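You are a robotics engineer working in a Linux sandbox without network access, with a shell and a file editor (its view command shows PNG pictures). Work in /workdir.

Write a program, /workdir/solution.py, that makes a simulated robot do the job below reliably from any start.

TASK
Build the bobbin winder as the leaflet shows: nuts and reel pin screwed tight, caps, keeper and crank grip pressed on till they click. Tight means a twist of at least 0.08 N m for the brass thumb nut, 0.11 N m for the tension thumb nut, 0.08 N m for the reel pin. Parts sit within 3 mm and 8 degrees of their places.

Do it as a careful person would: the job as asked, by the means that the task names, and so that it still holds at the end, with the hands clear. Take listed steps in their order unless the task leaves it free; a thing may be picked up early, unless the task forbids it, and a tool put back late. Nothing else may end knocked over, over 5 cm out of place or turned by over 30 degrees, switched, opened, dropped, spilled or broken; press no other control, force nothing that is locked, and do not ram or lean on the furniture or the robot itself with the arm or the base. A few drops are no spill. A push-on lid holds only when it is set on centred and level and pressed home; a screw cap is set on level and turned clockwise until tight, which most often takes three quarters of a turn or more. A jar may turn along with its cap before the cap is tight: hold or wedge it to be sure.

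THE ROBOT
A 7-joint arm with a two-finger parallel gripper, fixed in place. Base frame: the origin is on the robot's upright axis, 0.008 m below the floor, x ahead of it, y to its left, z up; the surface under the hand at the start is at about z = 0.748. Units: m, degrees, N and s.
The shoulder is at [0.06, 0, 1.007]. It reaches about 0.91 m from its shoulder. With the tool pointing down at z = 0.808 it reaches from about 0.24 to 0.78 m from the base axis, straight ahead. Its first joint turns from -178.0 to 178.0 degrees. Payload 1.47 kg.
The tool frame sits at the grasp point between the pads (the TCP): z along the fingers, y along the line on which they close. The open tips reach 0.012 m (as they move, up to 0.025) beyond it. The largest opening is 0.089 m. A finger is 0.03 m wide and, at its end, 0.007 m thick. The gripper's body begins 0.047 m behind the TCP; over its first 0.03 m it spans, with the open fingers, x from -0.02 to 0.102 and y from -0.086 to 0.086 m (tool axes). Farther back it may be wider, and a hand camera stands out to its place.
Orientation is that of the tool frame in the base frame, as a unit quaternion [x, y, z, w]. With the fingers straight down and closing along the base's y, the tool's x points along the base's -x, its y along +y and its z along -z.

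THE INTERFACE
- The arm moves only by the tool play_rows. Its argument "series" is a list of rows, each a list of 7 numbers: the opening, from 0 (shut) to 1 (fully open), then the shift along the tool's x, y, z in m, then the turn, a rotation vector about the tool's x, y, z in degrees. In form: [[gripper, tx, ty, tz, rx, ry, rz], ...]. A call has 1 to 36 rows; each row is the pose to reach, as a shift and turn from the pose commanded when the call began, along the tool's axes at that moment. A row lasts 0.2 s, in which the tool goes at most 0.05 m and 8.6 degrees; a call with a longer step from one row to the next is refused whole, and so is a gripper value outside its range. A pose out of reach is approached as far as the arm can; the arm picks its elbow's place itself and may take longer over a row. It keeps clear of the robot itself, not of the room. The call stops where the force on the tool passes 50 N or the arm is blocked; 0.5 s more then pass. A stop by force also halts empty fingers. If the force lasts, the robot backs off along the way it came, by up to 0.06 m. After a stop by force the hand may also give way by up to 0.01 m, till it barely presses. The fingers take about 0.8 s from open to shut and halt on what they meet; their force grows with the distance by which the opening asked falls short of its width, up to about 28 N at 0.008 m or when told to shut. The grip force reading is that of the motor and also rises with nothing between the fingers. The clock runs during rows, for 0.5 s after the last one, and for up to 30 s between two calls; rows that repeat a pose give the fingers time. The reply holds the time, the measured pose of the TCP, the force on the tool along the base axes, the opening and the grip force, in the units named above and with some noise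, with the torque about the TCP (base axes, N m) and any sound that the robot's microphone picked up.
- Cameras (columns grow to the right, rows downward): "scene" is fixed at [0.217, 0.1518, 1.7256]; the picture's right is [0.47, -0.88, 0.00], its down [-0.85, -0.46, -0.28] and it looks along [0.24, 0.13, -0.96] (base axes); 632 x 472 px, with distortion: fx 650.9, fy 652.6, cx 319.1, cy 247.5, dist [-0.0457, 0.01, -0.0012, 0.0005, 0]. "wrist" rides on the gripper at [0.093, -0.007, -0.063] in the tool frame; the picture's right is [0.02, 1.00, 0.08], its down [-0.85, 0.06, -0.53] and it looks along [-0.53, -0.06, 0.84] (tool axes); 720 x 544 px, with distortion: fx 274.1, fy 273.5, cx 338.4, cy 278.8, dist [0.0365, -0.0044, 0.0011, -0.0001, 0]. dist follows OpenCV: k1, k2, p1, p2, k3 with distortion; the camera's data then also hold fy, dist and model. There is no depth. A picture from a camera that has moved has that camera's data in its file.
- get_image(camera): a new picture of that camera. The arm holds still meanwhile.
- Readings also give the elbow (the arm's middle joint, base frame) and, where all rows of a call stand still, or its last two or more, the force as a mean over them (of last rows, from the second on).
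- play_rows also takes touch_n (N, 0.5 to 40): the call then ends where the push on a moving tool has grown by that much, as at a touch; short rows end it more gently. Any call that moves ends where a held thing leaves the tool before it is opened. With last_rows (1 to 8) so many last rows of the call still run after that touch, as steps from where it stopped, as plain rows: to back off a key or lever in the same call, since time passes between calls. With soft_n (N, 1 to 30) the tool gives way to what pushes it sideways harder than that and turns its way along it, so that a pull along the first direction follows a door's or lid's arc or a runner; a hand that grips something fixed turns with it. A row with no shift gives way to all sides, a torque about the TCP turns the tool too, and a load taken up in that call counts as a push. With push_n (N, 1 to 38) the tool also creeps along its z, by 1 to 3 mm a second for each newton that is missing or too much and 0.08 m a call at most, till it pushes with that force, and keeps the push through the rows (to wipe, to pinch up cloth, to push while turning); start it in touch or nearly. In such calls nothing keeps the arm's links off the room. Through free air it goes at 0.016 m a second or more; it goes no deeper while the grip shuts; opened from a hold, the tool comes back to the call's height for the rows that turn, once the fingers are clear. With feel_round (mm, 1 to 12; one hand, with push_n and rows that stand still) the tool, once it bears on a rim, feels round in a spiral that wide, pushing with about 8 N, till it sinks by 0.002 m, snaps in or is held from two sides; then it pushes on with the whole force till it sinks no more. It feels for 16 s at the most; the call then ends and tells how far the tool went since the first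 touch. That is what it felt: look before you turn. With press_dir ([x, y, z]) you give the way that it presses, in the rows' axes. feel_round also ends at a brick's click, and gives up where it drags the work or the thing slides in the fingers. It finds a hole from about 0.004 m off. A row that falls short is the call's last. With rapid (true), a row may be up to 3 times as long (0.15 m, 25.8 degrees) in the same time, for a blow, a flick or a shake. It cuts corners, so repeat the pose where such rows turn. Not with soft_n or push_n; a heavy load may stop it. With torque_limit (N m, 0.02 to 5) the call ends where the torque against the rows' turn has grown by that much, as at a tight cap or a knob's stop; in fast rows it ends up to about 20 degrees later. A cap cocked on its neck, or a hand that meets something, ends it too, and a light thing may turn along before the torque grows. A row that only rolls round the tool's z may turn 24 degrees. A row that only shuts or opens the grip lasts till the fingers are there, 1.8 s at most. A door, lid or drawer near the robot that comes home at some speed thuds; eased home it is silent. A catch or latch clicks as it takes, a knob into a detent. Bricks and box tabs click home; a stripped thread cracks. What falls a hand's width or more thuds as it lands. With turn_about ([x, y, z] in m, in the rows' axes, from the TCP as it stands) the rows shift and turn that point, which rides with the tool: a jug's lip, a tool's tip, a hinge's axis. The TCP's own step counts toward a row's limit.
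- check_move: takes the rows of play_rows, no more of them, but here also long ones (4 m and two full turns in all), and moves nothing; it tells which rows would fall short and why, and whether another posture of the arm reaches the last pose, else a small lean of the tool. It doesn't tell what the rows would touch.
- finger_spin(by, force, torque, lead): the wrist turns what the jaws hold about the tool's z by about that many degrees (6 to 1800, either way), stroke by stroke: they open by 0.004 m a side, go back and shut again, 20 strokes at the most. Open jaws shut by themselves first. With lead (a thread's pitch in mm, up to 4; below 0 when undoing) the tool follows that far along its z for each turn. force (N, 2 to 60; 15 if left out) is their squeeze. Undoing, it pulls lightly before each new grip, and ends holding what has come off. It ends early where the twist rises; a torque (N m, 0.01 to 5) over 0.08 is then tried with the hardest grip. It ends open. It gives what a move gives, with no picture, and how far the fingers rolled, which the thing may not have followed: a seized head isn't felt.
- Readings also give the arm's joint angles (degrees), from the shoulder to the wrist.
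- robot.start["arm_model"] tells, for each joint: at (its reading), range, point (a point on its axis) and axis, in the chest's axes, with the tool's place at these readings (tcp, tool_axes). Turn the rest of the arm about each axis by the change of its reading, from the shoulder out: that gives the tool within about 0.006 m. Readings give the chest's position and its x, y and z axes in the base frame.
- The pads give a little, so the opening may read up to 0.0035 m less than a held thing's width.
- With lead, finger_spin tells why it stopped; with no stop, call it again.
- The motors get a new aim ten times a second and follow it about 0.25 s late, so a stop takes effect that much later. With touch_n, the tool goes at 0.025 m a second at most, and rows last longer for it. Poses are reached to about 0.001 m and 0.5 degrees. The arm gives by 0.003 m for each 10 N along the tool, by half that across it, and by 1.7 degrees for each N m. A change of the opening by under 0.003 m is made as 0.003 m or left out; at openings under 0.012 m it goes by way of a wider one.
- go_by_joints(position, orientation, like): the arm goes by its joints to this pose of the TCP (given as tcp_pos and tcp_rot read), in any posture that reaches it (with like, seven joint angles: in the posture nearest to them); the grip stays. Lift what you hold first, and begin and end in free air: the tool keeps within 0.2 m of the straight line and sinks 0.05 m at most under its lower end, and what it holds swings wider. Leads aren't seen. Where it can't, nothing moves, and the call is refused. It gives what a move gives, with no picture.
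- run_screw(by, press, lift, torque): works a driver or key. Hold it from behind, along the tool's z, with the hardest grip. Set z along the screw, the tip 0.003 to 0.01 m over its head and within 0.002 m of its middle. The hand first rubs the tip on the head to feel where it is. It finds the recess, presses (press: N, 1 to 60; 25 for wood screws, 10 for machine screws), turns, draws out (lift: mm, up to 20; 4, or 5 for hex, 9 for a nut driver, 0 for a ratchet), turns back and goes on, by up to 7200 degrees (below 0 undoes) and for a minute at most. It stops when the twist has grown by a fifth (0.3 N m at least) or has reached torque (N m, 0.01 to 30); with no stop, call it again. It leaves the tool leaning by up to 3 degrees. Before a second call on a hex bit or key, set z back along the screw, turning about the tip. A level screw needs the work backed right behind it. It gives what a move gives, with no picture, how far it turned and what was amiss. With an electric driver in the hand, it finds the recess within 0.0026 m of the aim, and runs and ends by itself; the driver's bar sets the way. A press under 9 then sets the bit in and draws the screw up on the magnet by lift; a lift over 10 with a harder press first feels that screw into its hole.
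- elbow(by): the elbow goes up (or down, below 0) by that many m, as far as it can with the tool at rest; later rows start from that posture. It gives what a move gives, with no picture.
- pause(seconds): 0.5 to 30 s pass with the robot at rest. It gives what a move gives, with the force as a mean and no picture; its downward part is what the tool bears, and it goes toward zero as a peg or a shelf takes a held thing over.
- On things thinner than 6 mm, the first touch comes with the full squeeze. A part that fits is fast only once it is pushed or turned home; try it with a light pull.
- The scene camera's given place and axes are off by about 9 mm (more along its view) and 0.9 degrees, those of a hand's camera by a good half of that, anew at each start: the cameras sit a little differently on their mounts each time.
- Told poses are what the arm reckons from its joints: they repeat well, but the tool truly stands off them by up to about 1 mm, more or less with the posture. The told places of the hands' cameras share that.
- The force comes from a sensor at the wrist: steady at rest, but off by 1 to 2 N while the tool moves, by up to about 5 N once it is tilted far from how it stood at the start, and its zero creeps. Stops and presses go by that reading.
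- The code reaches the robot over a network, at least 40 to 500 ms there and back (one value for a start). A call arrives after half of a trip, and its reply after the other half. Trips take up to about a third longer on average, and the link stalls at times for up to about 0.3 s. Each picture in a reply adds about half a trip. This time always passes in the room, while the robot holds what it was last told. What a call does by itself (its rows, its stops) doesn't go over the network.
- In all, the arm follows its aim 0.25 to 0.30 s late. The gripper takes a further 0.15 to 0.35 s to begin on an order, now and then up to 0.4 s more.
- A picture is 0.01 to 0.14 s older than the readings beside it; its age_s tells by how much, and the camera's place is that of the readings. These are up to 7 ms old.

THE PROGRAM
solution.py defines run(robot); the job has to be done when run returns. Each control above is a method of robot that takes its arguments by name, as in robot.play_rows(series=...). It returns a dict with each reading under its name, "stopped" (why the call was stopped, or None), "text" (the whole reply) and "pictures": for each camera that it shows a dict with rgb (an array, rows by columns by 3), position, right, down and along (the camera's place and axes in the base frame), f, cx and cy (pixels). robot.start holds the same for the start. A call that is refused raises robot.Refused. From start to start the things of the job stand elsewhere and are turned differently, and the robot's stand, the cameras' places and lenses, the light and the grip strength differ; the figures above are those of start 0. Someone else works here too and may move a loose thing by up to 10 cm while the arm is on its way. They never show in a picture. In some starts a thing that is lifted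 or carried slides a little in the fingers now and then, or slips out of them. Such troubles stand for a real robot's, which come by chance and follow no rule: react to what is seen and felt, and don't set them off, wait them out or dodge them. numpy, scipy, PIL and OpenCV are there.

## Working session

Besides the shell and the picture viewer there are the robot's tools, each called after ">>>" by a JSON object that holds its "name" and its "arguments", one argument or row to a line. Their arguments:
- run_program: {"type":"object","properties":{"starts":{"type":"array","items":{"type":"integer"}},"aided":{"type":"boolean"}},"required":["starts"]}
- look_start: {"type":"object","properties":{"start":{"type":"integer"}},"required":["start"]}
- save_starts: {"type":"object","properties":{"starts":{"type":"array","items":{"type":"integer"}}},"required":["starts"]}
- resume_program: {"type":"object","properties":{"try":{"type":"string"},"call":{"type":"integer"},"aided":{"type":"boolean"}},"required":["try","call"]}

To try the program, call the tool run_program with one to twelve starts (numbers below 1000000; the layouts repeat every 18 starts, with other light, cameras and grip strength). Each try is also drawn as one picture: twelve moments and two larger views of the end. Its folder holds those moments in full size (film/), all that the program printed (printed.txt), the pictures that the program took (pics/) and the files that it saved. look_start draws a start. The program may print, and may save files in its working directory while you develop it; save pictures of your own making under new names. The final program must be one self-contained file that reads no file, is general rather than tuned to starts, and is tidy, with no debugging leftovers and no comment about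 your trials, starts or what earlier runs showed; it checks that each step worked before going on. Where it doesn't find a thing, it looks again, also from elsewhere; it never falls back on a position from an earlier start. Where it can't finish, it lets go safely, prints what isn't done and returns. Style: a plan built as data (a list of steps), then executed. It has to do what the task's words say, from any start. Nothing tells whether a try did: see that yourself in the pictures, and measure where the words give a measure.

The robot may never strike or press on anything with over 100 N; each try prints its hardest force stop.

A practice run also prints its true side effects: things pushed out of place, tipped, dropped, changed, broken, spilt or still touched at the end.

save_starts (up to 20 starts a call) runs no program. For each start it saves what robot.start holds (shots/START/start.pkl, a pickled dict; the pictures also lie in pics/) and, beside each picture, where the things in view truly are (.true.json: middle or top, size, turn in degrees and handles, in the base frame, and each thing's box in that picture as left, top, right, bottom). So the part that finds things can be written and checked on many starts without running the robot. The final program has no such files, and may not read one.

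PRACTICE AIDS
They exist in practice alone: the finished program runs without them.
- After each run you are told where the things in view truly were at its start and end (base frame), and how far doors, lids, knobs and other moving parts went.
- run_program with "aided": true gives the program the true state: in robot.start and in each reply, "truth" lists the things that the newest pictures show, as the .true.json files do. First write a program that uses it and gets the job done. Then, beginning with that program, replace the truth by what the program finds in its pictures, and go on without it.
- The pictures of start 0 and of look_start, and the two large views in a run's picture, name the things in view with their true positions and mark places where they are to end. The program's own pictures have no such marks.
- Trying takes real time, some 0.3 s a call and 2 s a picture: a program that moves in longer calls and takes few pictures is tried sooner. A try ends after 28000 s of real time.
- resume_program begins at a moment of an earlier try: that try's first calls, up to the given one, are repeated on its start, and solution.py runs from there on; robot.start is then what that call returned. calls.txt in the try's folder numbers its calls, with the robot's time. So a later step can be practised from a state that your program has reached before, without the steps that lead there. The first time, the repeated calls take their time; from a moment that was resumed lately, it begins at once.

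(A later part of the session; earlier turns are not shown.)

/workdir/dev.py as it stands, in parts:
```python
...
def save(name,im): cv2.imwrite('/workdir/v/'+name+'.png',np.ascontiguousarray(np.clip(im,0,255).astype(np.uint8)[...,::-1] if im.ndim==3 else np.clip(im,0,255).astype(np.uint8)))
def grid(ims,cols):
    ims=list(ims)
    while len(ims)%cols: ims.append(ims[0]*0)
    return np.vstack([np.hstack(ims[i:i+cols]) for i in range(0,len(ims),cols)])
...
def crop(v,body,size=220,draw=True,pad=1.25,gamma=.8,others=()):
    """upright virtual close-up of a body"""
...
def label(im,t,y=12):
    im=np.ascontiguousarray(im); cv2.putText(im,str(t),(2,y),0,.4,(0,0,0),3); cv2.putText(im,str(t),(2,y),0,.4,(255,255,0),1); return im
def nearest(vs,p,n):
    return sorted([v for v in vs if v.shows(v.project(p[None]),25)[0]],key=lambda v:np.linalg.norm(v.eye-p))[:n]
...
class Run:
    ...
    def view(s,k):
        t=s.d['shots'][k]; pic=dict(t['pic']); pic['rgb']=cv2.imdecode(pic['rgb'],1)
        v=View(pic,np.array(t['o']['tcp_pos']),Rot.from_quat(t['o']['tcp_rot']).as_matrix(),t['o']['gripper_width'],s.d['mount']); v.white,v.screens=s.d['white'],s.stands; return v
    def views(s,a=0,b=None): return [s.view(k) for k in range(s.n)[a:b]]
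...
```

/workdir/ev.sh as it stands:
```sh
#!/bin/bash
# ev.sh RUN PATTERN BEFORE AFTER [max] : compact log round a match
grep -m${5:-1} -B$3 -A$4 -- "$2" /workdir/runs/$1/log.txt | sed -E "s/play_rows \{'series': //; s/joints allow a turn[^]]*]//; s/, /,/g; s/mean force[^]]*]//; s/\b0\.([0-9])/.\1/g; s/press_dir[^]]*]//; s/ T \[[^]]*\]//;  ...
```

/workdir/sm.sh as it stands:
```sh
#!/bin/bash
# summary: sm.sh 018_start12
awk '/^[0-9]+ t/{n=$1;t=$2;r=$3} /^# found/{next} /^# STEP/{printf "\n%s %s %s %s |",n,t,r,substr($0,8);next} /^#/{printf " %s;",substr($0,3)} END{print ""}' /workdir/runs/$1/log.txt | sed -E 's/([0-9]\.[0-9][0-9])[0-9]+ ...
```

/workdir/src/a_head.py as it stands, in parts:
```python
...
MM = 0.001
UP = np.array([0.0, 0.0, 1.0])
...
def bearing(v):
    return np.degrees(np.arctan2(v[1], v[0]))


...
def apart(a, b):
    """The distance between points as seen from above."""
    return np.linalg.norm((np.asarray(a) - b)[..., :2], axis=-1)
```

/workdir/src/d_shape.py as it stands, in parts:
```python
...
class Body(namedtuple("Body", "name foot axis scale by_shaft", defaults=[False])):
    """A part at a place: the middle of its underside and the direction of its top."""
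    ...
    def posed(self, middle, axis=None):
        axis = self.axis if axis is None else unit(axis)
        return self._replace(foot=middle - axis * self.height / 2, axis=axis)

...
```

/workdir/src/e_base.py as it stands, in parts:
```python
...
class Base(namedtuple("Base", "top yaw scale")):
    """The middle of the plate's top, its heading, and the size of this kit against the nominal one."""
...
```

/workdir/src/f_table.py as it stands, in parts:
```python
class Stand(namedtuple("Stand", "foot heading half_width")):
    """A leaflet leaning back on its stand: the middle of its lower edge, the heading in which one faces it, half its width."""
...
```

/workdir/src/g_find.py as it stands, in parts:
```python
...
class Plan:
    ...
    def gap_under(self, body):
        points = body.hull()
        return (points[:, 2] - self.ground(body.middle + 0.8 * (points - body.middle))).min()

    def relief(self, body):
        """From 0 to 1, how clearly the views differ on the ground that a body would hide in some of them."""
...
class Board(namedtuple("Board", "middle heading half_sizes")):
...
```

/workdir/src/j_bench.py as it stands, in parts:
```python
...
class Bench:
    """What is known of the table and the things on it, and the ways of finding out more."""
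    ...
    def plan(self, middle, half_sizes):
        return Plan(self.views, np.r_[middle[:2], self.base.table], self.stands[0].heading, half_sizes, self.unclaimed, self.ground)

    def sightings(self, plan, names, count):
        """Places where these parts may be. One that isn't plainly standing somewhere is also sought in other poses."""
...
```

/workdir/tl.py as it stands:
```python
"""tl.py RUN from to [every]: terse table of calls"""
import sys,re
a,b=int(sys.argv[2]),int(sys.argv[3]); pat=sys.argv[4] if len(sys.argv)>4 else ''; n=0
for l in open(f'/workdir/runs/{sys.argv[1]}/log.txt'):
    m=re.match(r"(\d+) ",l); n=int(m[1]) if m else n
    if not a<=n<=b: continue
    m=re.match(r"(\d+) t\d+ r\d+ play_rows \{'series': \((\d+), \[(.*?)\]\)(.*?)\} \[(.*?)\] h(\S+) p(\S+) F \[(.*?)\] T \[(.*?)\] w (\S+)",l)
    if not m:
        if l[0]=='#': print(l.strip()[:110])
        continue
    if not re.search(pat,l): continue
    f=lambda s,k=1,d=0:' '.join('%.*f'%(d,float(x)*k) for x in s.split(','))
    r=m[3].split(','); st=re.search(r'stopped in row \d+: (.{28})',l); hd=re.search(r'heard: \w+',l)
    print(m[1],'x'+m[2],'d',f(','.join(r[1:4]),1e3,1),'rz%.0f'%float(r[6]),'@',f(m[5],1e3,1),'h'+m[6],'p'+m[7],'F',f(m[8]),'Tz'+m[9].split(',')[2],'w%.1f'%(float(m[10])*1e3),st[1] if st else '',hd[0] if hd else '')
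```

>>> {"name": "run_program", "arguments": {
  "starts": [90,91,103,911,975,924,922,1035,1052,933],
  "aided": true
}}

```text
start 90: the program ran to its end; ended at 1523 s after 753 calls; force stops 0; side effects: none; picture: runs/024_start90/film.png
truly, at the start (base frame, m): winder base middle [0.467, 0.29, 0.774], turned -34.0 degrees; spacer collar middle [0.394, 0.24, 0.752], turned -127.0 degrees; spacer collar middle [0.491, 0.424, 0.752], turned 7.0 degrees; spacer collar middle [0.485, 0.377, 0.752], turned 163.0 degrees; hand wheel middle [0.348, 0.512, 0.767], turned -33.0 degrees; idler wheel middle [0.379, 0.446, 0.761], turned -25.0 degrees; spindle pulley middle [0.325, 0.232, 0.764], turned 177.0 degrees; bobbin middle [0.322, 0.308, 0.754], turned -35.0 degrees; tension disc middle [0.524, 0.107, 0.763], turned 135.0 degrees; tension disc middle [0.572, 0.056, 0.763], turned -34.0 degrees; tension spring middle [0.46, 0.144, 0.754], turned 15.0 degrees; felt washer middle [0.661, 0.137, 0.763], turned -36.0 degrees; thread reel middle [0.564, 0.326, 0.772], turned -66.0 degrees; brass thumb nut middle [0.444, 0.605, 0.753], turned -54.0 degrees; crank grip middle [0.614, 0.28, 0.755], turned 136.0 degrees; idler cap middle [0.261, 0.319, 0.76], turned 96.0 degrees
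truly, at the end (base frame, m): winder base middle [0.467, 0.29, 0.774], turned -34.0 degrees; spacer collar middle [0.474, 0.285, 0.766], turned 34.0 degrees; hand wheel middle [0.407, 0.331, 0.784], turned -36.0 degrees; idler wheel middle [0.45, 0.301, 0.778], turned -22.0 degrees; spindle pulley middle [0.474, 0.285, 0.787], turned 174.0 degrees; bobbin middle [0.474, 0.285, 0.789], turned -57.0 degrees; tension disc middle [0.498, 0.247, 0.772], turned 161.0 degrees; tension disc middle [0.498, 0.247, 0.775], turned -11.0 degrees; tension spring middle [0.499, 0.248, 0.783], turned 34.0 degrees; thread reel middle [0.55, 0.255, 0.809], turned -60.0 degrees; brass thumb nut middle [0.407, 0.331, 0.797], turned 25.0 degrees; crank grip middle [0.426, 0.317, 0.794], turned -26.0 degrees; idler cap middle [0.451, 0.301, 0.792], turned 81.0 degrees; bobbin keeper middle [0.474, 0.285, 0.802], turned 103.0 degrees; tension thumb nut middle [0.498, 0.247, 0.795], turned -158.0 degrees; reel cap middle [0.55, 0.255, 0.84], turned -13.0 degrees
spacer collar: the spacer collar is no longer where it was
crank grip: the crank grip is no longer where it was
The bobbin winder is built.

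start 91: the program ran to its end; ended at 1420 s after 687 calls; force stops 0; side effects: none; picture: runs/024_start91/film.png
truly, at the start (base frame, m): winder base middle [0.498, 0.259, 0.765], turned -140.0 degrees; spacer collar middle [0.252, 0.285, 0.743], turned -22.0 degrees; spacer collar middle [0.361, 0.294, 0.743], turned 131.0 degrees; spacer collar middle [0.484, 0.121, 0.743], turned 52.0 degrees; hand wheel middle [0.434, 0.396, 0.758], turned -81.0 degrees; idler wheel middle [0.275, 0.414, 0.752], turned 160.0 degrees; spindle pulley middle [0.35, 0.247, 0.755], turned -135.0 degrees; bobbin middle [0.595, 0.231, 0.745], turned -96.0 degrees; tension disc middle [0.582, 0.117, 0.754], turned 140.0 degrees; tension disc middle [0.632, 0.068, 0.754], turned 147.0 degrees; tension spring middle [0.625, 0.34, 0.745], turned -24.0 degrees; felt washer middle [0.715, 0.154, 0.754], turned -27.0 degrees; thread reel middle [0.653, 0.294, 0.763], turned 38.0 degrees; brass thumb nut middle [0.54, 0.427, 0.745], turned -110.0 degrees; crank grip middle [0.415, 0.441, 0.752], turned 48.0 degrees; idler cap middle [0.493, 0.596, 0.745], turned 120.0 degrees
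truly, at the end (base frame, m): winder base middle [0.497, 0.258, 0.765], turned -140.0 degrees; hand wheel middle [0.552, 0.304, 0.775], turned -140.0 degrees; idler wheel middle [0.513, 0.27, 0.769], turned -119.0 degrees; bobbin middle [0.491, 0.252, 0.779], turned -165.0 degrees; tension disc middle [0.448, 0.24, 0.763], turned 159.0 degrees; tension disc middle [0.448, 0.24, 0.766], turned 175.0 degrees; thread reel middle [0.441, 0.188, 0.8], turned 97.0 degrees; brass thumb nut middle [0.552, 0.304, 0.788], turned 20.0 degrees; crank grip middle [0.534, 0.289, 0.785], turned -100.0 degrees; idler cap middle [0.512, 0.27, 0.782], turned 2.0 degrees; bobbin keeper middle [0.491, 0.252, 0.792], turned 46.0 degrees; tension thumb nut middle [0.448, 0.24, 0.785], turned 55.0 degrees; reel cap middle [0.44, 0.188, 0.83], turned -113.0 degrees; winder parts board middle [0.651, 0.138, 0.748], turned -44.0 degrees; winder parts board middle [0.366, 0.417, 0.742], turned -52.0 degrees; winder leaflet middle [0.669, 0.446, 0.873], turned -44.0 degrees
The bobbin winder is built.

start 103: the program ran to its end; ended at 1524 s after 753 calls; force stops 0; side effects: none; picture: runs/024_start103/film.png
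truly, at the start (base frame, m): winder base middle [0.504, 0.22, 0.758], turned -3.0 degrees; spacer collar middle [0.721, 0.519, 0.736], turned -40.0 degrees; spacer collar middle [0.611, 0.554, 0.736], turned -149.0 degrees; spacer collar middle [0.495, 0.322, 0.736], turned 103.0 degrees; hand wheel middle [0.491, 0.453, 0.752], turned -70.0 degrees; idler wheel middle [0.625, 0.364, 0.739], turned -59.0 degrees; spindle pulley middle [0.601, 0.435, 0.755], turned -151.0 degrees; bobbin middle [0.462, 0.36, 0.738], turned -7.0 degrees; tension disc middle [0.448, 0.067, 0.747], turned -94.0 degrees; tension disc middle [0.447, -0.003, 0.747], turned -73.0 degrees; tension spring middle [0.648, 0.244, 0.738], turned -13.0 degrees; felt washer middle [0.566, -0.005, 0.747], turned -74.0 degrees; thread reel middle [0.748, -0.019, 0.756], turned 126.0 degrees; brass thumb nut middle [0.569, 0.328, 0.738], turned -43.0 degrees; crank grip middle [0.661, 0.177, 0.739], turned -15.0 degrees; idler cap middle [0.447, 0.525, 0.744], turned 12.0 degrees
truly, at the end (base frame, m): winder base middle [0.504, 0.22, 0.758], turned -3.0 degrees; spacer collar middle [0.513, 0.22, 0.75], turned -41.0 degrees; hand wheel middle [0.432, 0.224, 0.768], turned -4.0 degrees; idler wheel middle [0.484, 0.221, 0.762], turned -123.0 degrees; spindle pulley middle [0.513, 0.22, 0.771], turned -79.0 degrees; bobbin middle [0.513, 0.22, 0.773], turned 50.0 degrees; tension disc middle [0.552, 0.199, 0.756], turned -83.0 degrees; tension disc middle [0.552, 0.199, 0.759], turned -56.0 degrees; tension spring middle [0.552, 0.199, 0.767], turned -114.0 degrees; thread reel middle [0.593, 0.233, 0.793], turned -97.0 degrees; brass thumb nut middle [0.432, 0.224, 0.781], turned -9.0 degrees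; crank grip middle [0.456, 0.223, 0.778], turned 137.0 degrees; idler cap middle [0.484, 0.221, 0.776], turned -21.0 degrees; bobbin keeper middle [0.513, 0.22, 0.786], turned -21.0 degrees; tension thumb nut middle [0.552, 0.199, 0.779], turned -104.0 degrees; reel pin middle [0.593, 0.232, 0.787], turned -27.0 degrees
spacer collar: the fingers did not close on the spacer collar
tension thumb nut: the tension thumb nut is no longer where it was
The bobbin winder is built.

start 911: the program ran to its end; ended at 2689 s after 1098 calls; force stops 0; side effects: none; picture: runs/024_start911/film.png
truly, at the start (base frame, m): winder base middle [0.481, 0.236, 0.77], turned -41.0 degrees; spacer collar middle [0.461, 0.375, 0.748], turned 97.0 degrees; spacer collar middle [0.216, 0.391, 0.751], turned -109.0 degrees; spacer collar middle [0.199, 0.266, 0.748], turned 168.0 degrees; hand wheel middle [0.289, 0.225, 0.76], turned 143.0 degrees; idler wheel middle [0.329, 0.143, 0.751], turned -63.0 degrees; spindle pulley middle [0.348, 0.332, 0.766], turned -58.0 degrees; bobbin middle [0.413, 0.09, 0.749], turned 127.0 degrees; tension disc middle [0.538, 0.05, 0.758], turned 146.0 degrees; tension disc middle [0.589, 0.002, 0.758], turned -38.0 degrees; tension spring middle [0.44, 0.126, 0.75], turned -163.0 degrees; felt washer middle [0.669, 0.089, 0.759], turned 155.0 degrees; thread reel middle [0.534, 0.308, 0.768], turned -88.0 degrees; brass thumb nut middle [0.373, 0.186, 0.749], turned -27.0 degrees; crank grip middle [0.284, 0.32, 0.756], turned -54.0 degrees; idler cap middle [0.595, 0.146, 0.756], turned -34.0 degrees
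truly, at the end (base frame, m): winder base middle [0.48, 0.234, 0.77], turned -41.0 degrees; hand wheel middle [0.425, 0.281, 0.779], turned -39.0 degrees; idler wheel middle [0.465, 0.247, 0.773], turned -45.0 degrees; bobbin middle [0.486, 0.228, 0.784], turned 178.0 degrees; tension disc middle [0.505, 0.189, 0.771], turned -21.0 degrees; felt washer middle [0.669, 0.089, 0.759], turned 155.0 degrees; thread reel middle [0.534, 0.308, 0.768], turned -88.0 degrees; brass thumb nut middle [0.425, 0.281, 0.793], turned 174.0 degrees; crank grip middle [0.443, 0.266, 0.79], turned 14.0 degrees; idler cap middle [0.465, 0.247, 0.787], turned -122.0 degrees; bobbin keeper middle [0.486, 0.228, 0.797], turned -53.0 degrees; tension thumb nut middle [0.505, 0.188, 0.79], turned -59.0 degrees; reel pin middle [0.582, 0.212, 0.75], turned -117.0 degrees; reel cap middle [0.584, 0.281, 0.75], turned -31.0 degrees; number pad middle [0.624, -0.121, 0.759], turned -46.0 degrees; call key strip middle [0.687, -0.18, 0.76], turned -46.0 degrees
hand wheel: the held thing left the tool
idler cap: the held thing left the tool
idler cap: the idler cap did not click
bobbin keeper: the held thing left the tool
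reel pin: the held thing left the tool
reel pin: the reel pin was not found
reel pin: the reel pin was not found
reel pin: the reel pin was not found
reel pin: the reel pin was not found
reel pin: the hand can't get at the reel pin
Stopped, since the reel pin could not be fitted. Not fitted: reel pin, felt washer, thread reel, reel cap.

start 975: the program ran to its end; ended at 1985 s after 940 calls; force stops 0; side effects: none; picture: runs/024_start975/film.png
truly, at the start (base frame, m): winder base middle [0.552, 0.218, 0.762], turned -42.0 degrees; spacer collar middle [0.45, 0.123, 0.74], turned 72.0 degrees; spacer collar middle [0.626, 0.313, 0.74], turned -136.0 degrees; spacer collar middle [0.328, 0.282, 0.746], turned 148.0 degrees; hand wheel middle [0.406, 0.433, 0.755], turned -83.0 degrees; idler wheel middle [0.286, 0.255, 0.749], turned -73.0 degrees; spindle pulley middle [0.391, 0.19, 0.753], turned -11.0 degrees; bobbin middle [0.452, 0.19, 0.742], turned 3.0 degrees; tension disc middle [0.62, 0.05, 0.751], turned -37.0 degrees; tension disc middle [0.67, 0.001, 0.751], turned 125.0 degrees; tension spring middle [0.713, -0.047, 0.743], turned -49.0 degrees; felt washer middle [0.752, 0.087, 0.752], turned -56.0 degrees; thread reel middle [0.684, 0.241, 0.76], turned 146.0 degrees; brass thumb nut middle [0.574, 0.329, 0.742], turned 72.0 degrees; crank grip middle [0.498, 0.101, 0.744], turned 11.0 degrees; idler cap middle [0.444, 0.345, 0.748], turned 3.0 degrees
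truly, at the end (base frame, m): winder base middle [0.552, 0.218, 0.762], turned -42.0 degrees; spacer collar middle [0.559, 0.212, 0.755], turned 105.0 degrees; hand wheel middle [0.499, 0.265, 0.772], turned -41.0 degrees; idler wheel middle [0.537, 0.231, 0.766], turned 72.0 degrees; spindle pulley middle [0.559, 0.212, 0.775], turned -140.0 degrees; bobbin middle [0.559, 0.212, 0.777], turned 39.0 degrees; tension disc middle [0.576, 0.172, 0.764], turned 69.0 degrees; tension disc middle [0.577, 0.171, 0.76], turned 143.0 degrees; tension spring middle [0.615, 0.107, 0.748], turned 131.0 degrees; felt washer middle [0.71, 0.061, 0.753], turned -63.0 degrees; thread reel middle [0.684, 0.241, 0.76], turned 146.0 degrees; brass thumb nut middle [0.498, 0.265, 0.786], turned -158.0 degrees; crank grip middle [0.516, 0.25, 0.782], turned 34.0 degrees; idler cap middle [0.537, 0.231, 0.78], turned 20.0 degrees; bobbin keeper middle [0.559, 0.212, 0.79], turned -43.0 degrees; tension thumb nut middle [0.661, 0.099, 0.748], turned 26.0 degrees
spacer collar: the arm stopped short (stopped in row 9: the held thing left the tool; the commanded pose is now the measured one)
spindle pulley: the held thing left the tool
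idler wheel: the held thing left the tool
idler wheel: the fingers met something on their way to the idler wheel
crank grip: the crank grip slipped from the fingers
tension disc: the arm stopped short (stopped in row 7: the held thing left the tool; the commanded pose is now the measured one)
tension disc: the held thing left the tool
tension spring: the arm stopped short (stopped in row 9: the held thing left the tool; the commanded pose is now the measured one)
tension spring: the tension spring was not found
tension spring: the fingers met something on their way to the tension spring
tension spring: the arm stopped short (stopped in row 27: the held thing left the tool; the commanded pose is now the measured one)
tension spring: the hand can't get at the tension spring
tension spring: the hand can't get at the tension spring
Stopped, since the tension spring could not be fitted. Not fitted: tension spring, tension thumb nut, reel pin, felt washer, thread reel, reel cap.

start 924: the program ran to its end; ended at 1037 s after 515 calls; force stops 0; side effects: none; picture: runs/024_start924/film.png
truly, at the start (base frame, m): winder base middle [0.494, 0.296, 0.757], turned -47.0 degrees; spacer collar middle [0.595, 0.086, 0.742], turned 142.0 degrees; spacer collar middle [0.497, 0.441, 0.735], turned 12.0 degrees; spacer collar middle [0.274, 0.252, 0.741], turned 17.0 degrees; hand wheel middle [0.35, 0.487, 0.751], turned 143.0 degrees; idler wheel middle [0.358, 0.275, 0.738], turned -45.0 degrees; spindle pulley middle [0.494, 0.135, 0.748], turned 32.0 degrees; bobbin middle [0.804, 0.242, 0.737], turned 53.0 degrees; tension disc middle [0.571, 0.108, 0.746], turned -35.0 degrees; tension disc middle [0.628, 0.068, 0.746], turned 154.0 degrees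; tension spring middle [0.236, 0.338, 0.743], turned -52.0 degrees; felt washer middle [0.694, 0.167, 0.747], turned -26.0 degrees; thread reel middle [0.429, 0.223, 0.755], turned 133.0 degrees; brass thumb nut middle [0.59, 0.325, 0.737], turned -14.0 degrees; crank grip middle [0.404, 0.597, 0.738], turned -139.0 degrees; idler cap middle [0.303, 0.424, 0.743], turned -121.0 degrees
truly, at the end (base frame, m): winder base middle [0.494, 0.296, 0.757], turned -47.0 degrees; hand wheel middle [0.445, 0.348, 0.767], turned -49.0 degrees; idler wheel middle [0.481, 0.31, 0.761], turned -21.0 degrees; spindle pulley middle [0.501, 0.29, 0.77], turned 47.0 degrees; bobbin middle [0.501, 0.289, 0.772], turned -156.0 degrees; tension disc middle [0.571, 0.108, 0.746], turned -35.0 degrees; tension disc middle [0.628, 0.068, 0.746], turned 154.0 degrees; tension spring middle [0.236, 0.338, 0.743], turned -52.0 degrees; felt washer middle [0.694, 0.167, 0.747], turned -26.0 degrees; thread reel middle [0.429, 0.223, 0.755], turned 133.0 degrees; brass thumb nut middle [0.445, 0.348, 0.781], turned 33.0 degrees; crank grip middle [0.461, 0.33, 0.777], turned 26.0 degrees; idler cap middle [0.481, 0.31, 0.775], turned -158.0 degrees; bobbin keeper middle [0.505, 0.265, 0.752], turned 49.0 degrees; tension thumb nut middle [0.655, 0.215, 0.743], turned 122.0 degrees; reel pin middle [0.674, 0.26, 0.777], turned -34.0 degrees
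crank grip: the held thing left the tool
bobbin: the held thing left the tool
bobbin keeper: the held thing left the tool
bobbin keeper: the hand can't get at the bobbin keeper
bobbin keeper: the hand can't get at the bobbin keeper
bobbin keeper: the hand can't get at the bobbin keeper
bobbin keeper: the hand can't get at the bobbin keeper
bobbin keeper: the hand can't get at the bobbin keeper
Stopped, since the bobbin keeper could not be fitted. Not fitted: bobbin keeper, tension disc, tension disc, tension spring, tension thumb nut, reel pin, felt washer, thread reel, reel cap.

start 922: the program ran to its end; ended at 1068 s after 595 calls; force stops 1, the hardest at 50 N; side effects: bw collar2 on the floor; picture: runs/024_start922/film.png
truly, at the start (base frame, m): winder base middle [0.448, 0.26, 0.765], turned 53.0 degrees; spacer collar middle [0.258, 0.378, 0.75], turned -43.0 degrees; spacer collar middle [0.44, 0.613, 0.744], turned 143.0 degrees; spacer collar middle [0.219, 0.359, 0.744], turned 90.0 degrees; hand wheel middle [0.47, 0.669, 0.753], turned 141.0 degrees; idler wheel middle [0.526, 0.403, 0.747], turned -170.0 degrees; spindle pulley middle [0.192, 0.435, 0.756], turned 54.0 degrees; bobbin middle [0.375, 0.435, 0.752], turned 138.0 degrees; tension disc middle [0.565, 0.125, 0.754], turned 126.0 degrees; tension disc middle [0.608, 0.075, 0.754], turned 143.0 degrees; tension spring middle [0.329, 0.325, 0.746], turned -46.0 degrees; felt washer middle [0.693, 0.147, 0.755], turned -56.0 degrees; thread reel middle [0.588, 0.361, 0.763], turned 156.0 degrees; brass thumb nut middle [0.487, 0.448, 0.746], turned 105.0 degrees; crank grip middle [0.239, 0.323, 0.747], turned -132.0 degrees; idler cap middle [0.648, 0.3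, 0.746], turned -147.0 degrees
truly, at the end (base frame, m): winder base middle [0.448, 0.26, 0.765], turned 53.0 degrees; spacer collar middle [0.408, 0.206, 0.758], turned -61.0 degrees; spacer collar middle [0.437, 0.245, 0.758], turned 44.0 degrees; hand wheel middle [0.47, 0.669, 0.753], turned 141.0 degrees; idler wheel middle [0.526, 0.403, 0.747], turned -170.0 degrees; tension disc middle [0.565, 0.125, 0.754], turned 126.0 degrees; tension disc middle [0.608, 0.075, 0.754], turned 143.0 degrees; felt washer middle [0.693, 0.147, 0.755], turned -56.0 degrees; thread reel middle [0.588, 0.361, 0.763], turned 156.0 degrees; brass thumb nut middle [0.487, 0.448, 0.746], turned 105.0 degrees; crank grip middle [0.238, 0.324, 0.747], turned 138.0 degrees; idler cap middle [0.648, 0.3, 0.746], turned -147.0 degrees; bobbin keeper middle [0.491, 0.046, 0.747], turned -141.0 degrees; tension thumb nut middle [0.825, 0.291, 0.746], turned 8.0 degrees; reel pin middle [0.675, 0.248, 0.782], turned -102.0 degrees; reel cap middle [0.64, 0.102, 0.752], turned -58.0 degrees
spacer collar: the held thing left the tool
spacer collar: the held thing left the tool
spacer collar: the spacer collar was not found
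spacer collar: the spacer collar was not found
spacer collar: the spacer collar was not found
spacer collar: the spacer collar was not found
spacer collar: the spacer collar was not found
spacer collar: the spacer collar was not found
Stopped, since the spacer collar could not be fitted. Not fitted: spacer collar, spindle pulley, hand wheel, idler wheel, brass thumb nut, idler cap, crank grip, bobbin, bobbin keeper, tension disc, tension disc, tension spring, tension thumb nut, reel pin, felt washer, thread reel, reel cap.

start 1035: the program ran to its end; ended at 2140 s after 965 calls; force stops 0; side effects: none; picture: runs/024_start1035/film.png
truly, at the start (base frame, m): winder base middle [0.45, 0.29, 0.769], turned -49.0 degrees; spacer collar middle [0.42, 0.092, 0.748], turned 120.0 degrees; spacer collar middle [0.302, 0.239, 0.748], turned -93.0 degrees; spacer collar middle [0.509, 0.355, 0.748], turned 154.0 degrees; hand wheel middle [0.322, 0.473, 0.762], turned -100.0 degrees; idler wheel middle [0.261, 0.396, 0.757], turned 99.0 degrees; spindle pulley middle [0.224, 0.469, 0.76], turned 63.0 degrees; bobbin middle [0.748, 0.196, 0.75], turned 68.0 degrees; tension disc middle [0.523, 0.067, 0.758], turned 130.0 degrees; tension disc middle [0.572, 0.027, 0.758], turned -22.0 degrees; tension spring middle [0.319, 0.203, 0.75], turned 143.0 degrees; felt washer middle [0.641, 0.112, 0.759], turned 152.0 degrees; thread reel middle [0.607, 0.152, 0.772], turned 120.0 degrees; brass thumb nut middle [0.13, 0.316, 0.755], turned -175.0 degrees; crank grip middle [0.22, 0.379, 0.757], turned -71.0 degrees; idler cap middle [0.226, 0.416, 0.756], turned 175.0 degrees
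truly, at the end (base frame, m): winder base middle [0.449, 0.289, 0.769], turned -49.0 degrees; spacer collar middle [0.454, 0.283, 0.761], turned 66.0 degrees; hand wheel middle [0.406, 0.339, 0.777], turned -48.0 degrees; idler wheel middle [0.437, 0.302, 0.772], turned -128.0 degrees; spindle pulley middle [0.454, 0.283, 0.78], turned 66.0 degrees; bobbin middle [0.454, 0.283, 0.782], turned 147.0 degrees; tension disc middle [0.466, 0.244, 0.767], turned 162.0 degrees; tension disc middle [0.466, 0.244, 0.769], turned 8.0 degrees; tension spring middle [0.466, 0.245, 0.776], turned 139.0 degrees; thread reel middle [0.513, 0.237, 0.801], turned 131.0 degrees; brass thumb nut middle [0.406, 0.339, 0.79], turned 88.0 degrees; crank grip middle [0.42, 0.322, 0.787], turned -128.0 degrees; idler cap middle [0.437, 0.302, 0.784], turned -142.0 degrees; bobbin keeper middle [0.454, 0.283, 0.794], turned 175.0 degrees; tension thumb nut middle [0.465, 0.243, 0.787], turned 43.0 degrees; reel pin middle [0.513, 0.237, 0.795], turned -104.0 degrees
spacer collar: the spacer collar is no longer where it was
spacer collar: the held thing left the tool
spindle pulley: the held thing left the tool
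idler wheel: the held thing left the tool
brass thumb nut: the held thing left the tool
tension spring: the held thing left the tool
reel pin: the held thing left the tool
reel pin: the reel pin is no longer where it was
The bobbin winder is built.

start 1052: the program ran to its end; ended at 2224 s after 1013 calls; force stops 0; side effects: none; picture: runs/024_start1052/film.png
truly, at the start (base frame, m): winder base middle [0.417, -0.174, 0.771], turned 163.0 degrees; spacer collar middle [0.237, -0.091, 0.749], turned -9.0 degrees; spacer collar middle [0.241, -0.13, 0.749], turned 93.0 degrees; spacer collar middle [0.334, 0.045, 0.755], turned 4.0 degrees; hand wheel middle [0.518, 0.05, 0.764], turned 57.0 degrees; idler wheel middle [0.49, -0.278, 0.752], turned 129.0 degrees; spindle pulley middle [0.386, 0.018, 0.767], turned -25.0 degrees; bobbin middle [0.252, -0.462, 0.751], turned 150.0 degrees; tension disc middle [0.359, -0.381, 0.76], turned 89.0 degrees; tension disc middle [0.363, -0.45, 0.76], turned 77.0 degrees; tension spring middle [0.252, -0.32, 0.751], turned 66.0 degrees; felt washer middle [0.482, -0.443, 0.76], turned -104.0 degrees; thread reel middle [0.294, -0.29, 0.769], turned 2.0 degrees; brass thumb nut middle [0.257, -0.181, 0.75], turned 10.0 degrees; crank grip middle [0.362, -0.026, 0.758], turned -58.0 degrees; idler cap middle [0.455, 0.047, 0.757], turned 85.0 degrees
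truly, at the end (base frame, m): winder base middle [0.416, -0.173, 0.771], turned 163.0 degrees; spacer collar middle [0.408, -0.171, 0.763], turned -46.0 degrees; hand wheel middle [0.485, -0.194, 0.781], turned 167.0 degrees; idler wheel middle [0.435, -0.179, 0.774], turned -167.0 degrees; spindle pulley middle [0.408, -0.171, 0.783], turned -69.0 degrees; bobbin middle [0.408, -0.171, 0.785], turned 118.0 degrees; tension disc middle [0.375, -0.142, 0.769], turned 119.0 degrees; tension disc middle [0.375, -0.142, 0.772], turned 110.0 degrees; tension spring middle [0.375, -0.14, 0.779], turned 156.0 degrees; thread reel middle [0.328, -0.164, 0.806], turned 16.0 degrees; brass thumb nut middle [0.485, -0.194, 0.794], turned -35.0 degrees; crank grip middle [0.462, -0.189, 0.791], turned -52.0 degrees; idler cap middle [0.435, -0.179, 0.788], turned 48.0 degrees; bobbin keeper middle [0.408, -0.171, 0.798], turned -94.0 degrees; tension thumb nut middle [0.375, -0.141, 0.791], turned -164.0 degrees; reel pin middle [0.327, -0.164, 0.8], turned -148.0 degrees
hand wheel: the held thing left the tool
crank grip: the held thing left the tool
crank grip: the crank grip did not click
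bobbin: the held thing left the tool
felt washer: the held thing left the tool
reel cap: the held thing left the tool
reel cap: the fingers met something on their way to the reel cap
reel cap: the fingers met something on their way to the reel cap
reel cap: the fingers met something on their way to the reel cap
The bobbin winder is built.

start 933: the program ran to its end; ended at 1950 s after 927 calls; force stops 0; side effects: none; picture: runs/024_start933/film.png
truly, at the start (base frame, m): winder base middle [0.448, -0.083, 0.758], turned -19.0 degrees; spacer collar middle [0.381, 0.093, 0.743], turned -173.0 degrees; spacer collar middle [0.375, 0.121, 0.743], turned -172.0 degrees; spacer collar middle [0.505, 0.207, 0.737], turned 127.0 degrees; hand wheel middle [0.516, 0.134, 0.751], turned 129.0 degrees; idler wheel middle [0.658, 0.179, 0.74], turned 30.0 degrees; spindle pulley middle [0.557, 0.029, 0.749], turned 93.0 degrees; bobbin middle [0.37, -0.191, 0.739], turned 175.0 degrees; tension disc middle [0.389, -0.274, 0.747], turned -95.0 degrees; tension disc middle [0.39, -0.341, 0.747], turned 98.0 degrees; tension spring middle [0.3, -0.066, 0.739], turned -139.0 degrees; felt washer middle [0.504, -0.339, 0.748], turned 99.0 degrees; thread reel middle [0.459, -0.347, 0.762], turned 15.0 degrees; brass thumb nut middle [0.56, -0.021, 0.738], turned 176.0 degrees; crank grip middle [0.291, 0.184, 0.74], turned -95.0 degrees; idler cap middle [0.543, -0.187, 0.739], turned 131.0 degrees
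truly, at the end (base frame, m): winder base middle [0.447, -0.085, 0.758], turned -21.0 degrees; spacer collar middle [0.455, -0.088, 0.75], turned 14.0 degrees; hand wheel middle [0.383, -0.06, 0.767], turned -18.0 degrees; idler wheel middle [0.43, -0.078, 0.761], turned -100.0 degrees; spindle pulley middle [0.455, -0.088, 0.77], turned 148.0 degrees; bobbin middle [0.455, -0.088, 0.772], turned -177.0 degrees; tension disc middle [0.485, -0.118, 0.756], turned 122.0 degrees; tension disc middle [0.485, -0.118, 0.759], turned -127.0 degrees; tension spring middle [0.486, -0.118, 0.766], turned -133.0 degrees; felt washer middle [0.531, -0.1, 0.766], turned 76.0 degrees; thread reel middle [0.531, -0.1, 0.791], turned 54.0 degrees; brass thumb nut middle [0.383, -0.06, 0.78], turned 144.0 degrees; crank grip middle [0.405, -0.067, 0.777], turned 176.0 degrees; idler cap middle [0.43, -0.078, 0.774], turned -178.0 degrees; bobbin keeper middle [0.455, -0.088, 0.784], turned 72.0 degrees; tension thumb nut middle [0.485, -0.118, 0.777], turned 44.0 degrees
spacer collar: the held thing left the tool
spacer collar: the held thing left the tool
hand wheel: the crank pin was not seen
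idler cap: the held thing left the tool
tension disc: the held thing left the tool
tension disc: the held thing left the tool
reel pin: the held thing left the tool
The bobbin winder is built.
```

```bash
cd /workdir; ./sm.sh 024_start90 | grep TROUBLE | cut -c1-520; ./sm.sh 024_start103 | grep TROUBLE | cut -c1-520; ./sm.sh 024_start911 | grep 'not click' | cut -c1-720; ./sm.sh 024_start1052 | grep -E 'not click|reel cap' | cut -c1-900;  ./sm.sh 024_start933 | grep -E 'crank pin was' | cut -c1-600; ./sm.sh 024_start975 | tail -1 | cut -c1-1000; W=230 ./ev.sh 024_start922 'passed its limit' 4 1
```

```text
94 t183 r245 spacer collar | take [-9. -0. 26.93] [80. 0.]; seen .01 [2.01 -1.07]; TROUBLE the spacer collar is no longer where it was; take [5. 0. 26.93] [-240. 0.]; seen .08 [.07 -.71]; inhand [0 0]; caught 15.52; left -.39; onpost .76 .5;
333 t682 r1017 crank grip | crank 2.17; take [-14.1 0. 30.] [-223. 20.]; seen .05 [1.35 -1.28]; TROUBLE the crank grip is no longer where it was; crank 1.92; take [-14.15 0. 29.86] [-224. 20.]; seen .05 [2.14 -1.71]; take [0. 0. 31.27] [-90. 0.]; seen .35 [-.24 .24]; inhand [0 0]; left .77; pressed [.79 .74 -1.3] [-1.7 -.4 16.5]; crank -2.07; onpost .75 .0;
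85 t163 r212 spacer collar | take [-15.81 -0. 26.26] [-180. -50.]; seen .81 [-.69 -.05]; TROUBLE the fingers did not close on the spacer collar; take [-15.81 -0. 26.26] [-180. -50.]; seen .81 [.41 -.03]; inhand [0 0]; left 1.07; onpost .72 -1.0;
494 t935 r1258 tension thumb nut | take [0. -0. 27.1] [-200. 0.]; seen .00 [2.02 0.]; TROUBLE the tension thumb nut is no longer where it was; take [0. 0. 27.1] [-130. 0.]; seen .59 [.03 -.26]; inhand [0 0]; left 7.35; pull 25 3.9 4.42; tight .22 5; total 2062.47; onpost .65 .5;
319 t725 r966 idler cap | take [0. 0. 27.63] [-100. 0.]; seen .52 [-.2 -.28]; DROPPED idler cap; TROUBLE the held thing left the tool; take [12. -0. 32.67] [-40. 0.]; seen .37 [.97 -.54]; inhand [0 0]; caught 8.04; left 4.67; pressed [-.51 -.05 -3.61] [-6. -3.8 44.7]; TROUBLE the idler cap did not click; onpost .02 .5; take [-10.15 -0. 27.53] [-130. -10.]; seen .73 [-.11 -.14]; inhand [0 0]; left 1.17; pressed [.32 .44 .09] [-5.2 -2.7 31.]; onpost 1.04 1.0;
319 t737 r999 crank grip | crank 2.52; take [-13.99 0. 28.95] [-234. 20.]; seen .11 [-2.89 -2.68]; DROPPED crank grip; TROUBLE the held thing left the tool; crank 2.10; take [-14.04 0. 28.84] [-121. 20.]; seen .30 [.25 1.08]; take [0. -0. 31.22] [-80. 0.]; seen .40 [.09 -2.22]; inhand [0 0]; caught 14.25; left 9.86; pressed [.62 .03 -3.14] [3.2 -.2 47.7]; TROUBLE the crank grip did not click; onpost .01 13.5; crank 2.35; take [-13.89 -0. 30.17] [-102. 20.]; seen .52 [-.3 .28]; take [0. 0. 31.22] [-90. 0.]; seen .35 [-.45 -.92]; inhand [0 0]; left .17; pressed [-.44 .19 -1.04] [-5.5 1.7 18.8]; crank 2.91; onpost .48 1.5;
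905 t2042 r2953 reel cap | take [-17.11 0. 25.27] [-220. -50.]; seen .62 [-.63 .47]; DROPPED reel cap; TROUBLE the held thing left the tool; take [0. 0. 27.65] [-220. 0.]; seen .59 [-.94 .52]; TROUBLE the fingers met something on their way to the reel cap; take [0. 0. 27.65] [-250. 0.]; seen .61 [-.57 1.17]; TROUBLE the fingers met something on their way to the reel cap; take [0. 0. 27.65] [80. 0.]; seen .68 [.11 .92]; TROUBLE the fingers met something on their way to the reel cap; take [0. 0. 27.65] [50. 0.]; seen .65 [1.21 .96]; inhand [0 0]; caught 7.63; left 1.29; pressed [-.17 -.42 .22] [-7.2 2.6 29.7]; onpost .75 .5;
161 t286 r314 hand wheel | TROUBLE the crank pin was not seen; take [0. 0. 22.14] [90. 0.]; seen .62 [.35 .52]; inhand [0 0]; caught 19.16; left -.40; onpost .78 .0; crank 1.57;
668 t1345 r1535 tension spring | take [0. 0. 27.09] [-80. 0.]; seen .47 [.27 .26]; TROUBLE the arm stopped short (stopped in row 9: the held thing left the tool; the commanded pose is now the measured one); TROUBLE the tension spring was not found; take [-15.94 0. 24.41] [-15. 10.]; seen .11 [-.86 -.34]; TROUBLE the fingers met something on their way to the tension spring; take [-15.87 -0. 24.58] [14. 10.]; seen .15 [1.7 -1.74]; TROUBLE the arm stopped short (stopped in row 27: the held thing left the tool; the commanded pose is now the measured one); TROUBLE the hand can't get at the tension spring; TROUBLE the hand can't get at the tension spring;
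96 t189 15,touch_n: 5} [.4084,.2053,.8151] h-127 p-0 F [.1,.1,1.1] w .0128 28.0 stopped in row 5: TOUCH; 
# caught 35.9155
97 t195 3,push_n: 6,,feel_round: 4} [.4066,.204,.8064] h-127 p-0 F [.4,.2,1.0] w .0128 27.9 the tool went since the first touch: [-.0019,-.0015,-.0088] stopped in row 3: it sank and bears again,or is held from two sides; 
98 t196 1} [.4066,.204,.8064] h-127 p-0 F [-.2,.0,.9] w .0128 27.2 
99 t198 10,touch_n: 5} [.4069,.204,.7796] h-127 p0 F [.3,.0,.8] w .0128 28.3 (the readings are from after the stop); 
# left -1.0000
```

```bash
cd /workdir && cat > look.py <<'E'
"""look.py name:run:start[:call] ... -> crops of the last true place"""
from dev import *
ims=[]
for a in sys.argv[1:]:
    name,n,st,*lim=a.split(':'); r=Run(int(n),st); S=r.d['shots']; lim=int(lim[0]) if lim else 1e9
    hits=[(k,t) for k,s in enumerate(S) if s['n']<=lim for t in s['truth'] or [] if t['name']==name]
    k1,T=hits[-1]; k0=min(k for k,t in hits if apart(t['centre'],np.array(T['centre']))<.002 and k>k1-40); c=np.array(T['centre'])
    print(a,k0,k1,T['centre'],T['yaw'],T['tilt'],[(np.round(b.middle*1e3).tolist(),round(b.tilt),round(bearing(b.axis))) for b in r.loose if b.name==name])
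    b=Body('hand wheel',c,UP,1).posed(c); vs=nearest(r.views(k0,k1+1),c,6)
    ims+=[label(crop(v,b,300,False,1.7),a) for v in (vs[0],vs[-1])]
save('a',grid(ims,4))
E
python3 look.py "reel pin:24:911" "tension spring:24:975" "bobbin keeper:24:924" "reel cap:24:1052:960"; for d in runs/018* runs/02*; do b=$(basename $d); [ -f $d/log.txt ] && ./sm.sh $b; done > /tmp/all_sm; for p in "idler cap" "crank grip" "bobbin keeper" "reel cap"; do echo $p $(grep " $p |" /tmp/all_sm | grep -oE 'left [-0-9.]+' | cut -c6- | sort -g); done
```

```text
idler cap -.30 1.10 1.17 1.17 1.20 1.21 1.21 1.25 1.27 1.28 1.39 1.45 1.47 1.48 1.50 1.55 1.56 1.57 1.61 1.61 1.63 1.65 1.69 1.69 1.71 1.71 1.74 1.77 1.85 1.85 1.87 1.92 2.06 2.08 4.67
crank grip -1.26 -1.06 -.80 -.45 -.31 -.26 -.13 -.01 .00 .13 .15 .16 .17 .18 .22 .32 .34 .40 .53 .57 .58 .63 .67 .73 .75 .75 .77 .77 .78 .86 .98 1.19 2.54 9.86
bobbin keeper .41 .49 .66 .70 .79 .87 1.03 1.15 1.18 1.24 1.27 1.30 1.34 1.34 1.35 1.42 1.44 1.45 1.45 1.49 1.50 1.55 1.62 1.70 1.76 1.82 1.83 1.95 1.97 2.07 2.84
reel cap .29 .49 .50 .68 .97 1.29 1.29 1.31 1.40 1.47 1.63 1.70 1.70 1.71 1.79 1.82 1.88 1.89 1.90 1.92 1.95 1.96 2.10 2.16Traceback (most recent call last):
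  File "/workdir/look.py", line 7, in <module>
    k1,T=hits[-1]; k0=min(k for k,t in hits if apart(t['centre'],np.array(T['centre']))<.002 and k>k1-40); c=np.array(T['centre'])
         ~~~~^^^^
IndexError: list index out of range
```

View /workdir/v/a.png

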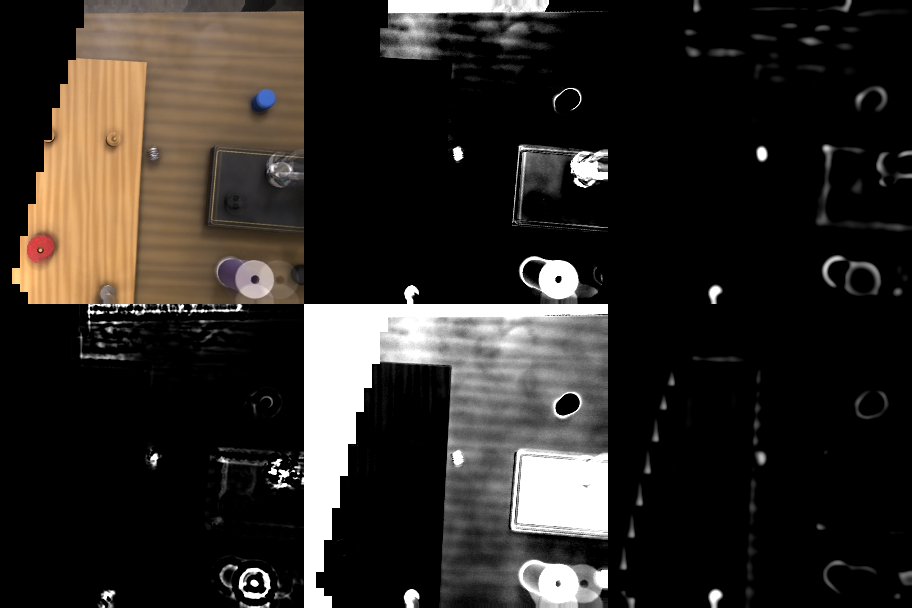

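```bash
cd /workdir && cat > look.py <<'E'
"""look.py name:run:start:x,y,z:from:to ... -> crops of a place"""
from dev import *
ims=[]
for a in sys.argv[1:]:
    name,n,st,c,n0,n1=a.split(':'); r=Run(int(n),st); S=r.d['shots']; c=np.array(eval(c))*MM
    ks=[k for k,s in enumerate(S) if int(n0)<=s['n']<=int(n1)]
    print(a,[(t['centre'],t['yaw'],t['tilt']) for k in ks for t in S[k]['truth'] or [] if t['name']==name][-1:],[(np.round(b.middle*1e3).tolist(),round(b.tilt),round(bearing(b.axis))) for b in r.loose if b.name==name])
    b=Body('hand wheel',c,UP,1).posed(c); vs=nearest([r.view(k) for k in ks[-40:]],c,6)
    ims+=[label(crop(v,b,300,False,float(os.environ.get('Z',1.7))),name+st) for v in (vs[0],vs[-1])]
save('a',grid(ims,4))
E
python3 look.py "reel pin:24:911:582,212,750:900:2000" "tension spring:24:975:615,107,748:860:2000" "bobbin keeper:24:924:505,265,752:450:2000"; python3 tl.py 024_start1052 915 975 'touch_n' | cut -c1-120
```

```text
reel pin:24:911:582,212,750:900:2000 [] [([879.0, 46.0, 751.0], 89, 151)]
tension spring:24:975:615,107,748:860:2000 [([0.615, 0.107, 0.748], 131.0, 90)] [([749.0, 227.0, 748.0], 90, 60)]
bobbin keeper:24:924:505,265,752:450:2000 [] [([505.0, 265.0, 753.0], 0, 0)]
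# DROPPED reel cap
# TROUBLE the held thing left the tool
# take reel cap 0 [] hold [ 0.    0.   27.65] [-220.    0.]
# seen 0.59 [-0.94  0.52]
934 x4 d -1.4 0.6 16.0 rz0 @ 528.7 -382.5 787.4 h-220 p-0 F 0 -1 -0 Tz 0.0 w30.7  
935 x3 d 0.7 -0.0 9.6 rz0 @ 529.2 -382.6 782.9 h-220 p-0 F -0 -1 -1 Tz 0.0 w30.7 the force on the tool change 
# TROUBLE the fingers met something on their way to the reel cap
# take reel cap 0 [] hold [ 0.    0.   27.65] [-250.    0.]
# seen 0.61 [-0.57  1.17]
951 x4 d -1.4 -0.0 15.7 rz-0 @ 530.2 -383.0 788.2 h-250 p0 F 0 -0 -1 Tz 0.02 w30.0  
952 x3 d -0.1 0.1 10.4 rz0 @ 531.1 -383.0 783.2 h-250 p-0 F 0 -0 -1 Tz 0.01 w30.0 the force on the tool change 
# TROUBLE the fingers met something on their way to the reel cap
# take reel cap 0 [] hold [ 0.    0.   27.65] [80.  0.]
# seen 0.68 [0.11 0.92]
968 x3 d -1.4 0.4 14.9 rz0 @ 531.0 -382.6 787.6 h80 p-0 F 0 -1 -1 Tz 0.0 w30.0  
969 x3 d 0.5 0.2 9.8 rz0 @ 531.4 -382.7 782.8 h80 p0 F 0 -1 -0 Tz 0.01 w30.0 the force on the tool change 
# TROUBLE the fingers met something on their way to the reel cap
```

View /workdir/v/a.png

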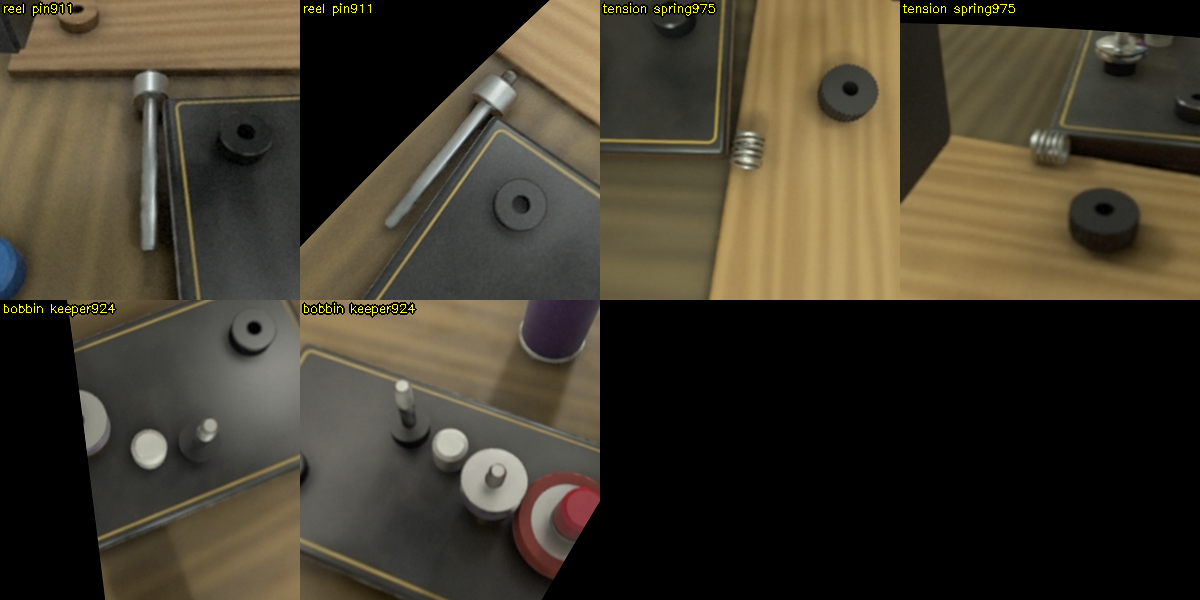

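```bash
cd /workdir && cat > t46.py <<'E'
"""t46.py name run start step x,y,z n0:n1:area ..."""
from dev import *
name,n,st,step,c,*sets=sys.argv[1:]; r=Run(int(n),st); w=r.d['states'][int(step)]; c=np.array(eval(c))*MM; S=r.d['shots']
for s in sets:
    n0,n1,area=map(int,s.split(':')); t=time.time()
    b=Bench(None); b.base,b.stands=Base(*w['base']),[Stand(*x) for x in w['stands']]; b.boards=[Board(*x) for x in w['boards']]; b.built=w['built']; b.loose=[Body(*t) for t in w['loose'] if t[0]!=name]
    b.views=[r.view(k) for k,x in enumerate(S) if n0<=x['n']<=n1]; plan=b.plan(b.on_table(-.11,0),(.27,.4)) if area else b.plan(c,(.15,.15))
    G=sorted(b.sightings(plan,[name],6),key=lambda s:-s.score)
    f=lambda G:[(round(float(s),2),np.round((B.middle-c)*1e3).tolist(),round(B.tilt),round(bearing(B.axis)),'rel%.1f gap%.1f'%(plan.relief(B),plan.gap_under(B)*1e3)) for s,B in G[:2]]
    print(len(b.views),'%.0fs'%(time.time()-t),f([s for s in G if apart(s.body.middle,c)<.012]),'FALSE',f([s for s in G if apart(s.body.middle,c)>.012]))
E
grep -E 'PIC|^#' runs/024_start975/log.txt | awk '/STEP tension spring/{f=1} f{printf "%s ", ($2=="PIC")?$1:"|"$2" "$5}' | cut -c1-900; echo; grep -E 'PIC|^#' runs/024_start911/log.txt | awk '/STEP reel pin/{f=1} f{printf "%s ", ($2=="PIC")?$1:"|"$2" "$5}' | cut -c1-300
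```

```text
|STEP  |take 0 674 |seen 0.26] |TROUBLE stopped 683 685 687 689 692 695 697 700 704 706 708 710 712 714 716 718 720 722 724 726 728 730 732 735 737 740 744 746 748 750 752 754 756 758 760 762 764 766 768 770 772 775 |TROUBLE spring 779 781 783 785 787 789 791 793 795 797 799 801 803 805 807 809 811 813 |take 0 817 |seen -0.34] |TROUBLE met 823 825 827 829 831 833 |take 0 838 |seen 1.7 |TROUBLE stopped 849 851 853 855 857 859 861 863 865 868 872 874 876 878 880 882 884 886 888 890 892 894 896 898 900 903 905 907 909 912 914 917 |TROUBLE can't 921 923 925 927 929 932 935 937 |TROUBLE can't 940 

|STEP  |take 0 711 |seen -0.09] |DROPPED  |TROUBLE thing 723 725 727 729 731 734 737 740 743 746 750 752 754 757 759 761 763 765 767 769 771 773 775 777 779 782 786 788 790 793 795 797 799 801 803 805 807 809 811 813 815 818 |TROUBLE pin 822 824 826 829 831 833 835 837 839 841 843 845 847 849 851 85
```

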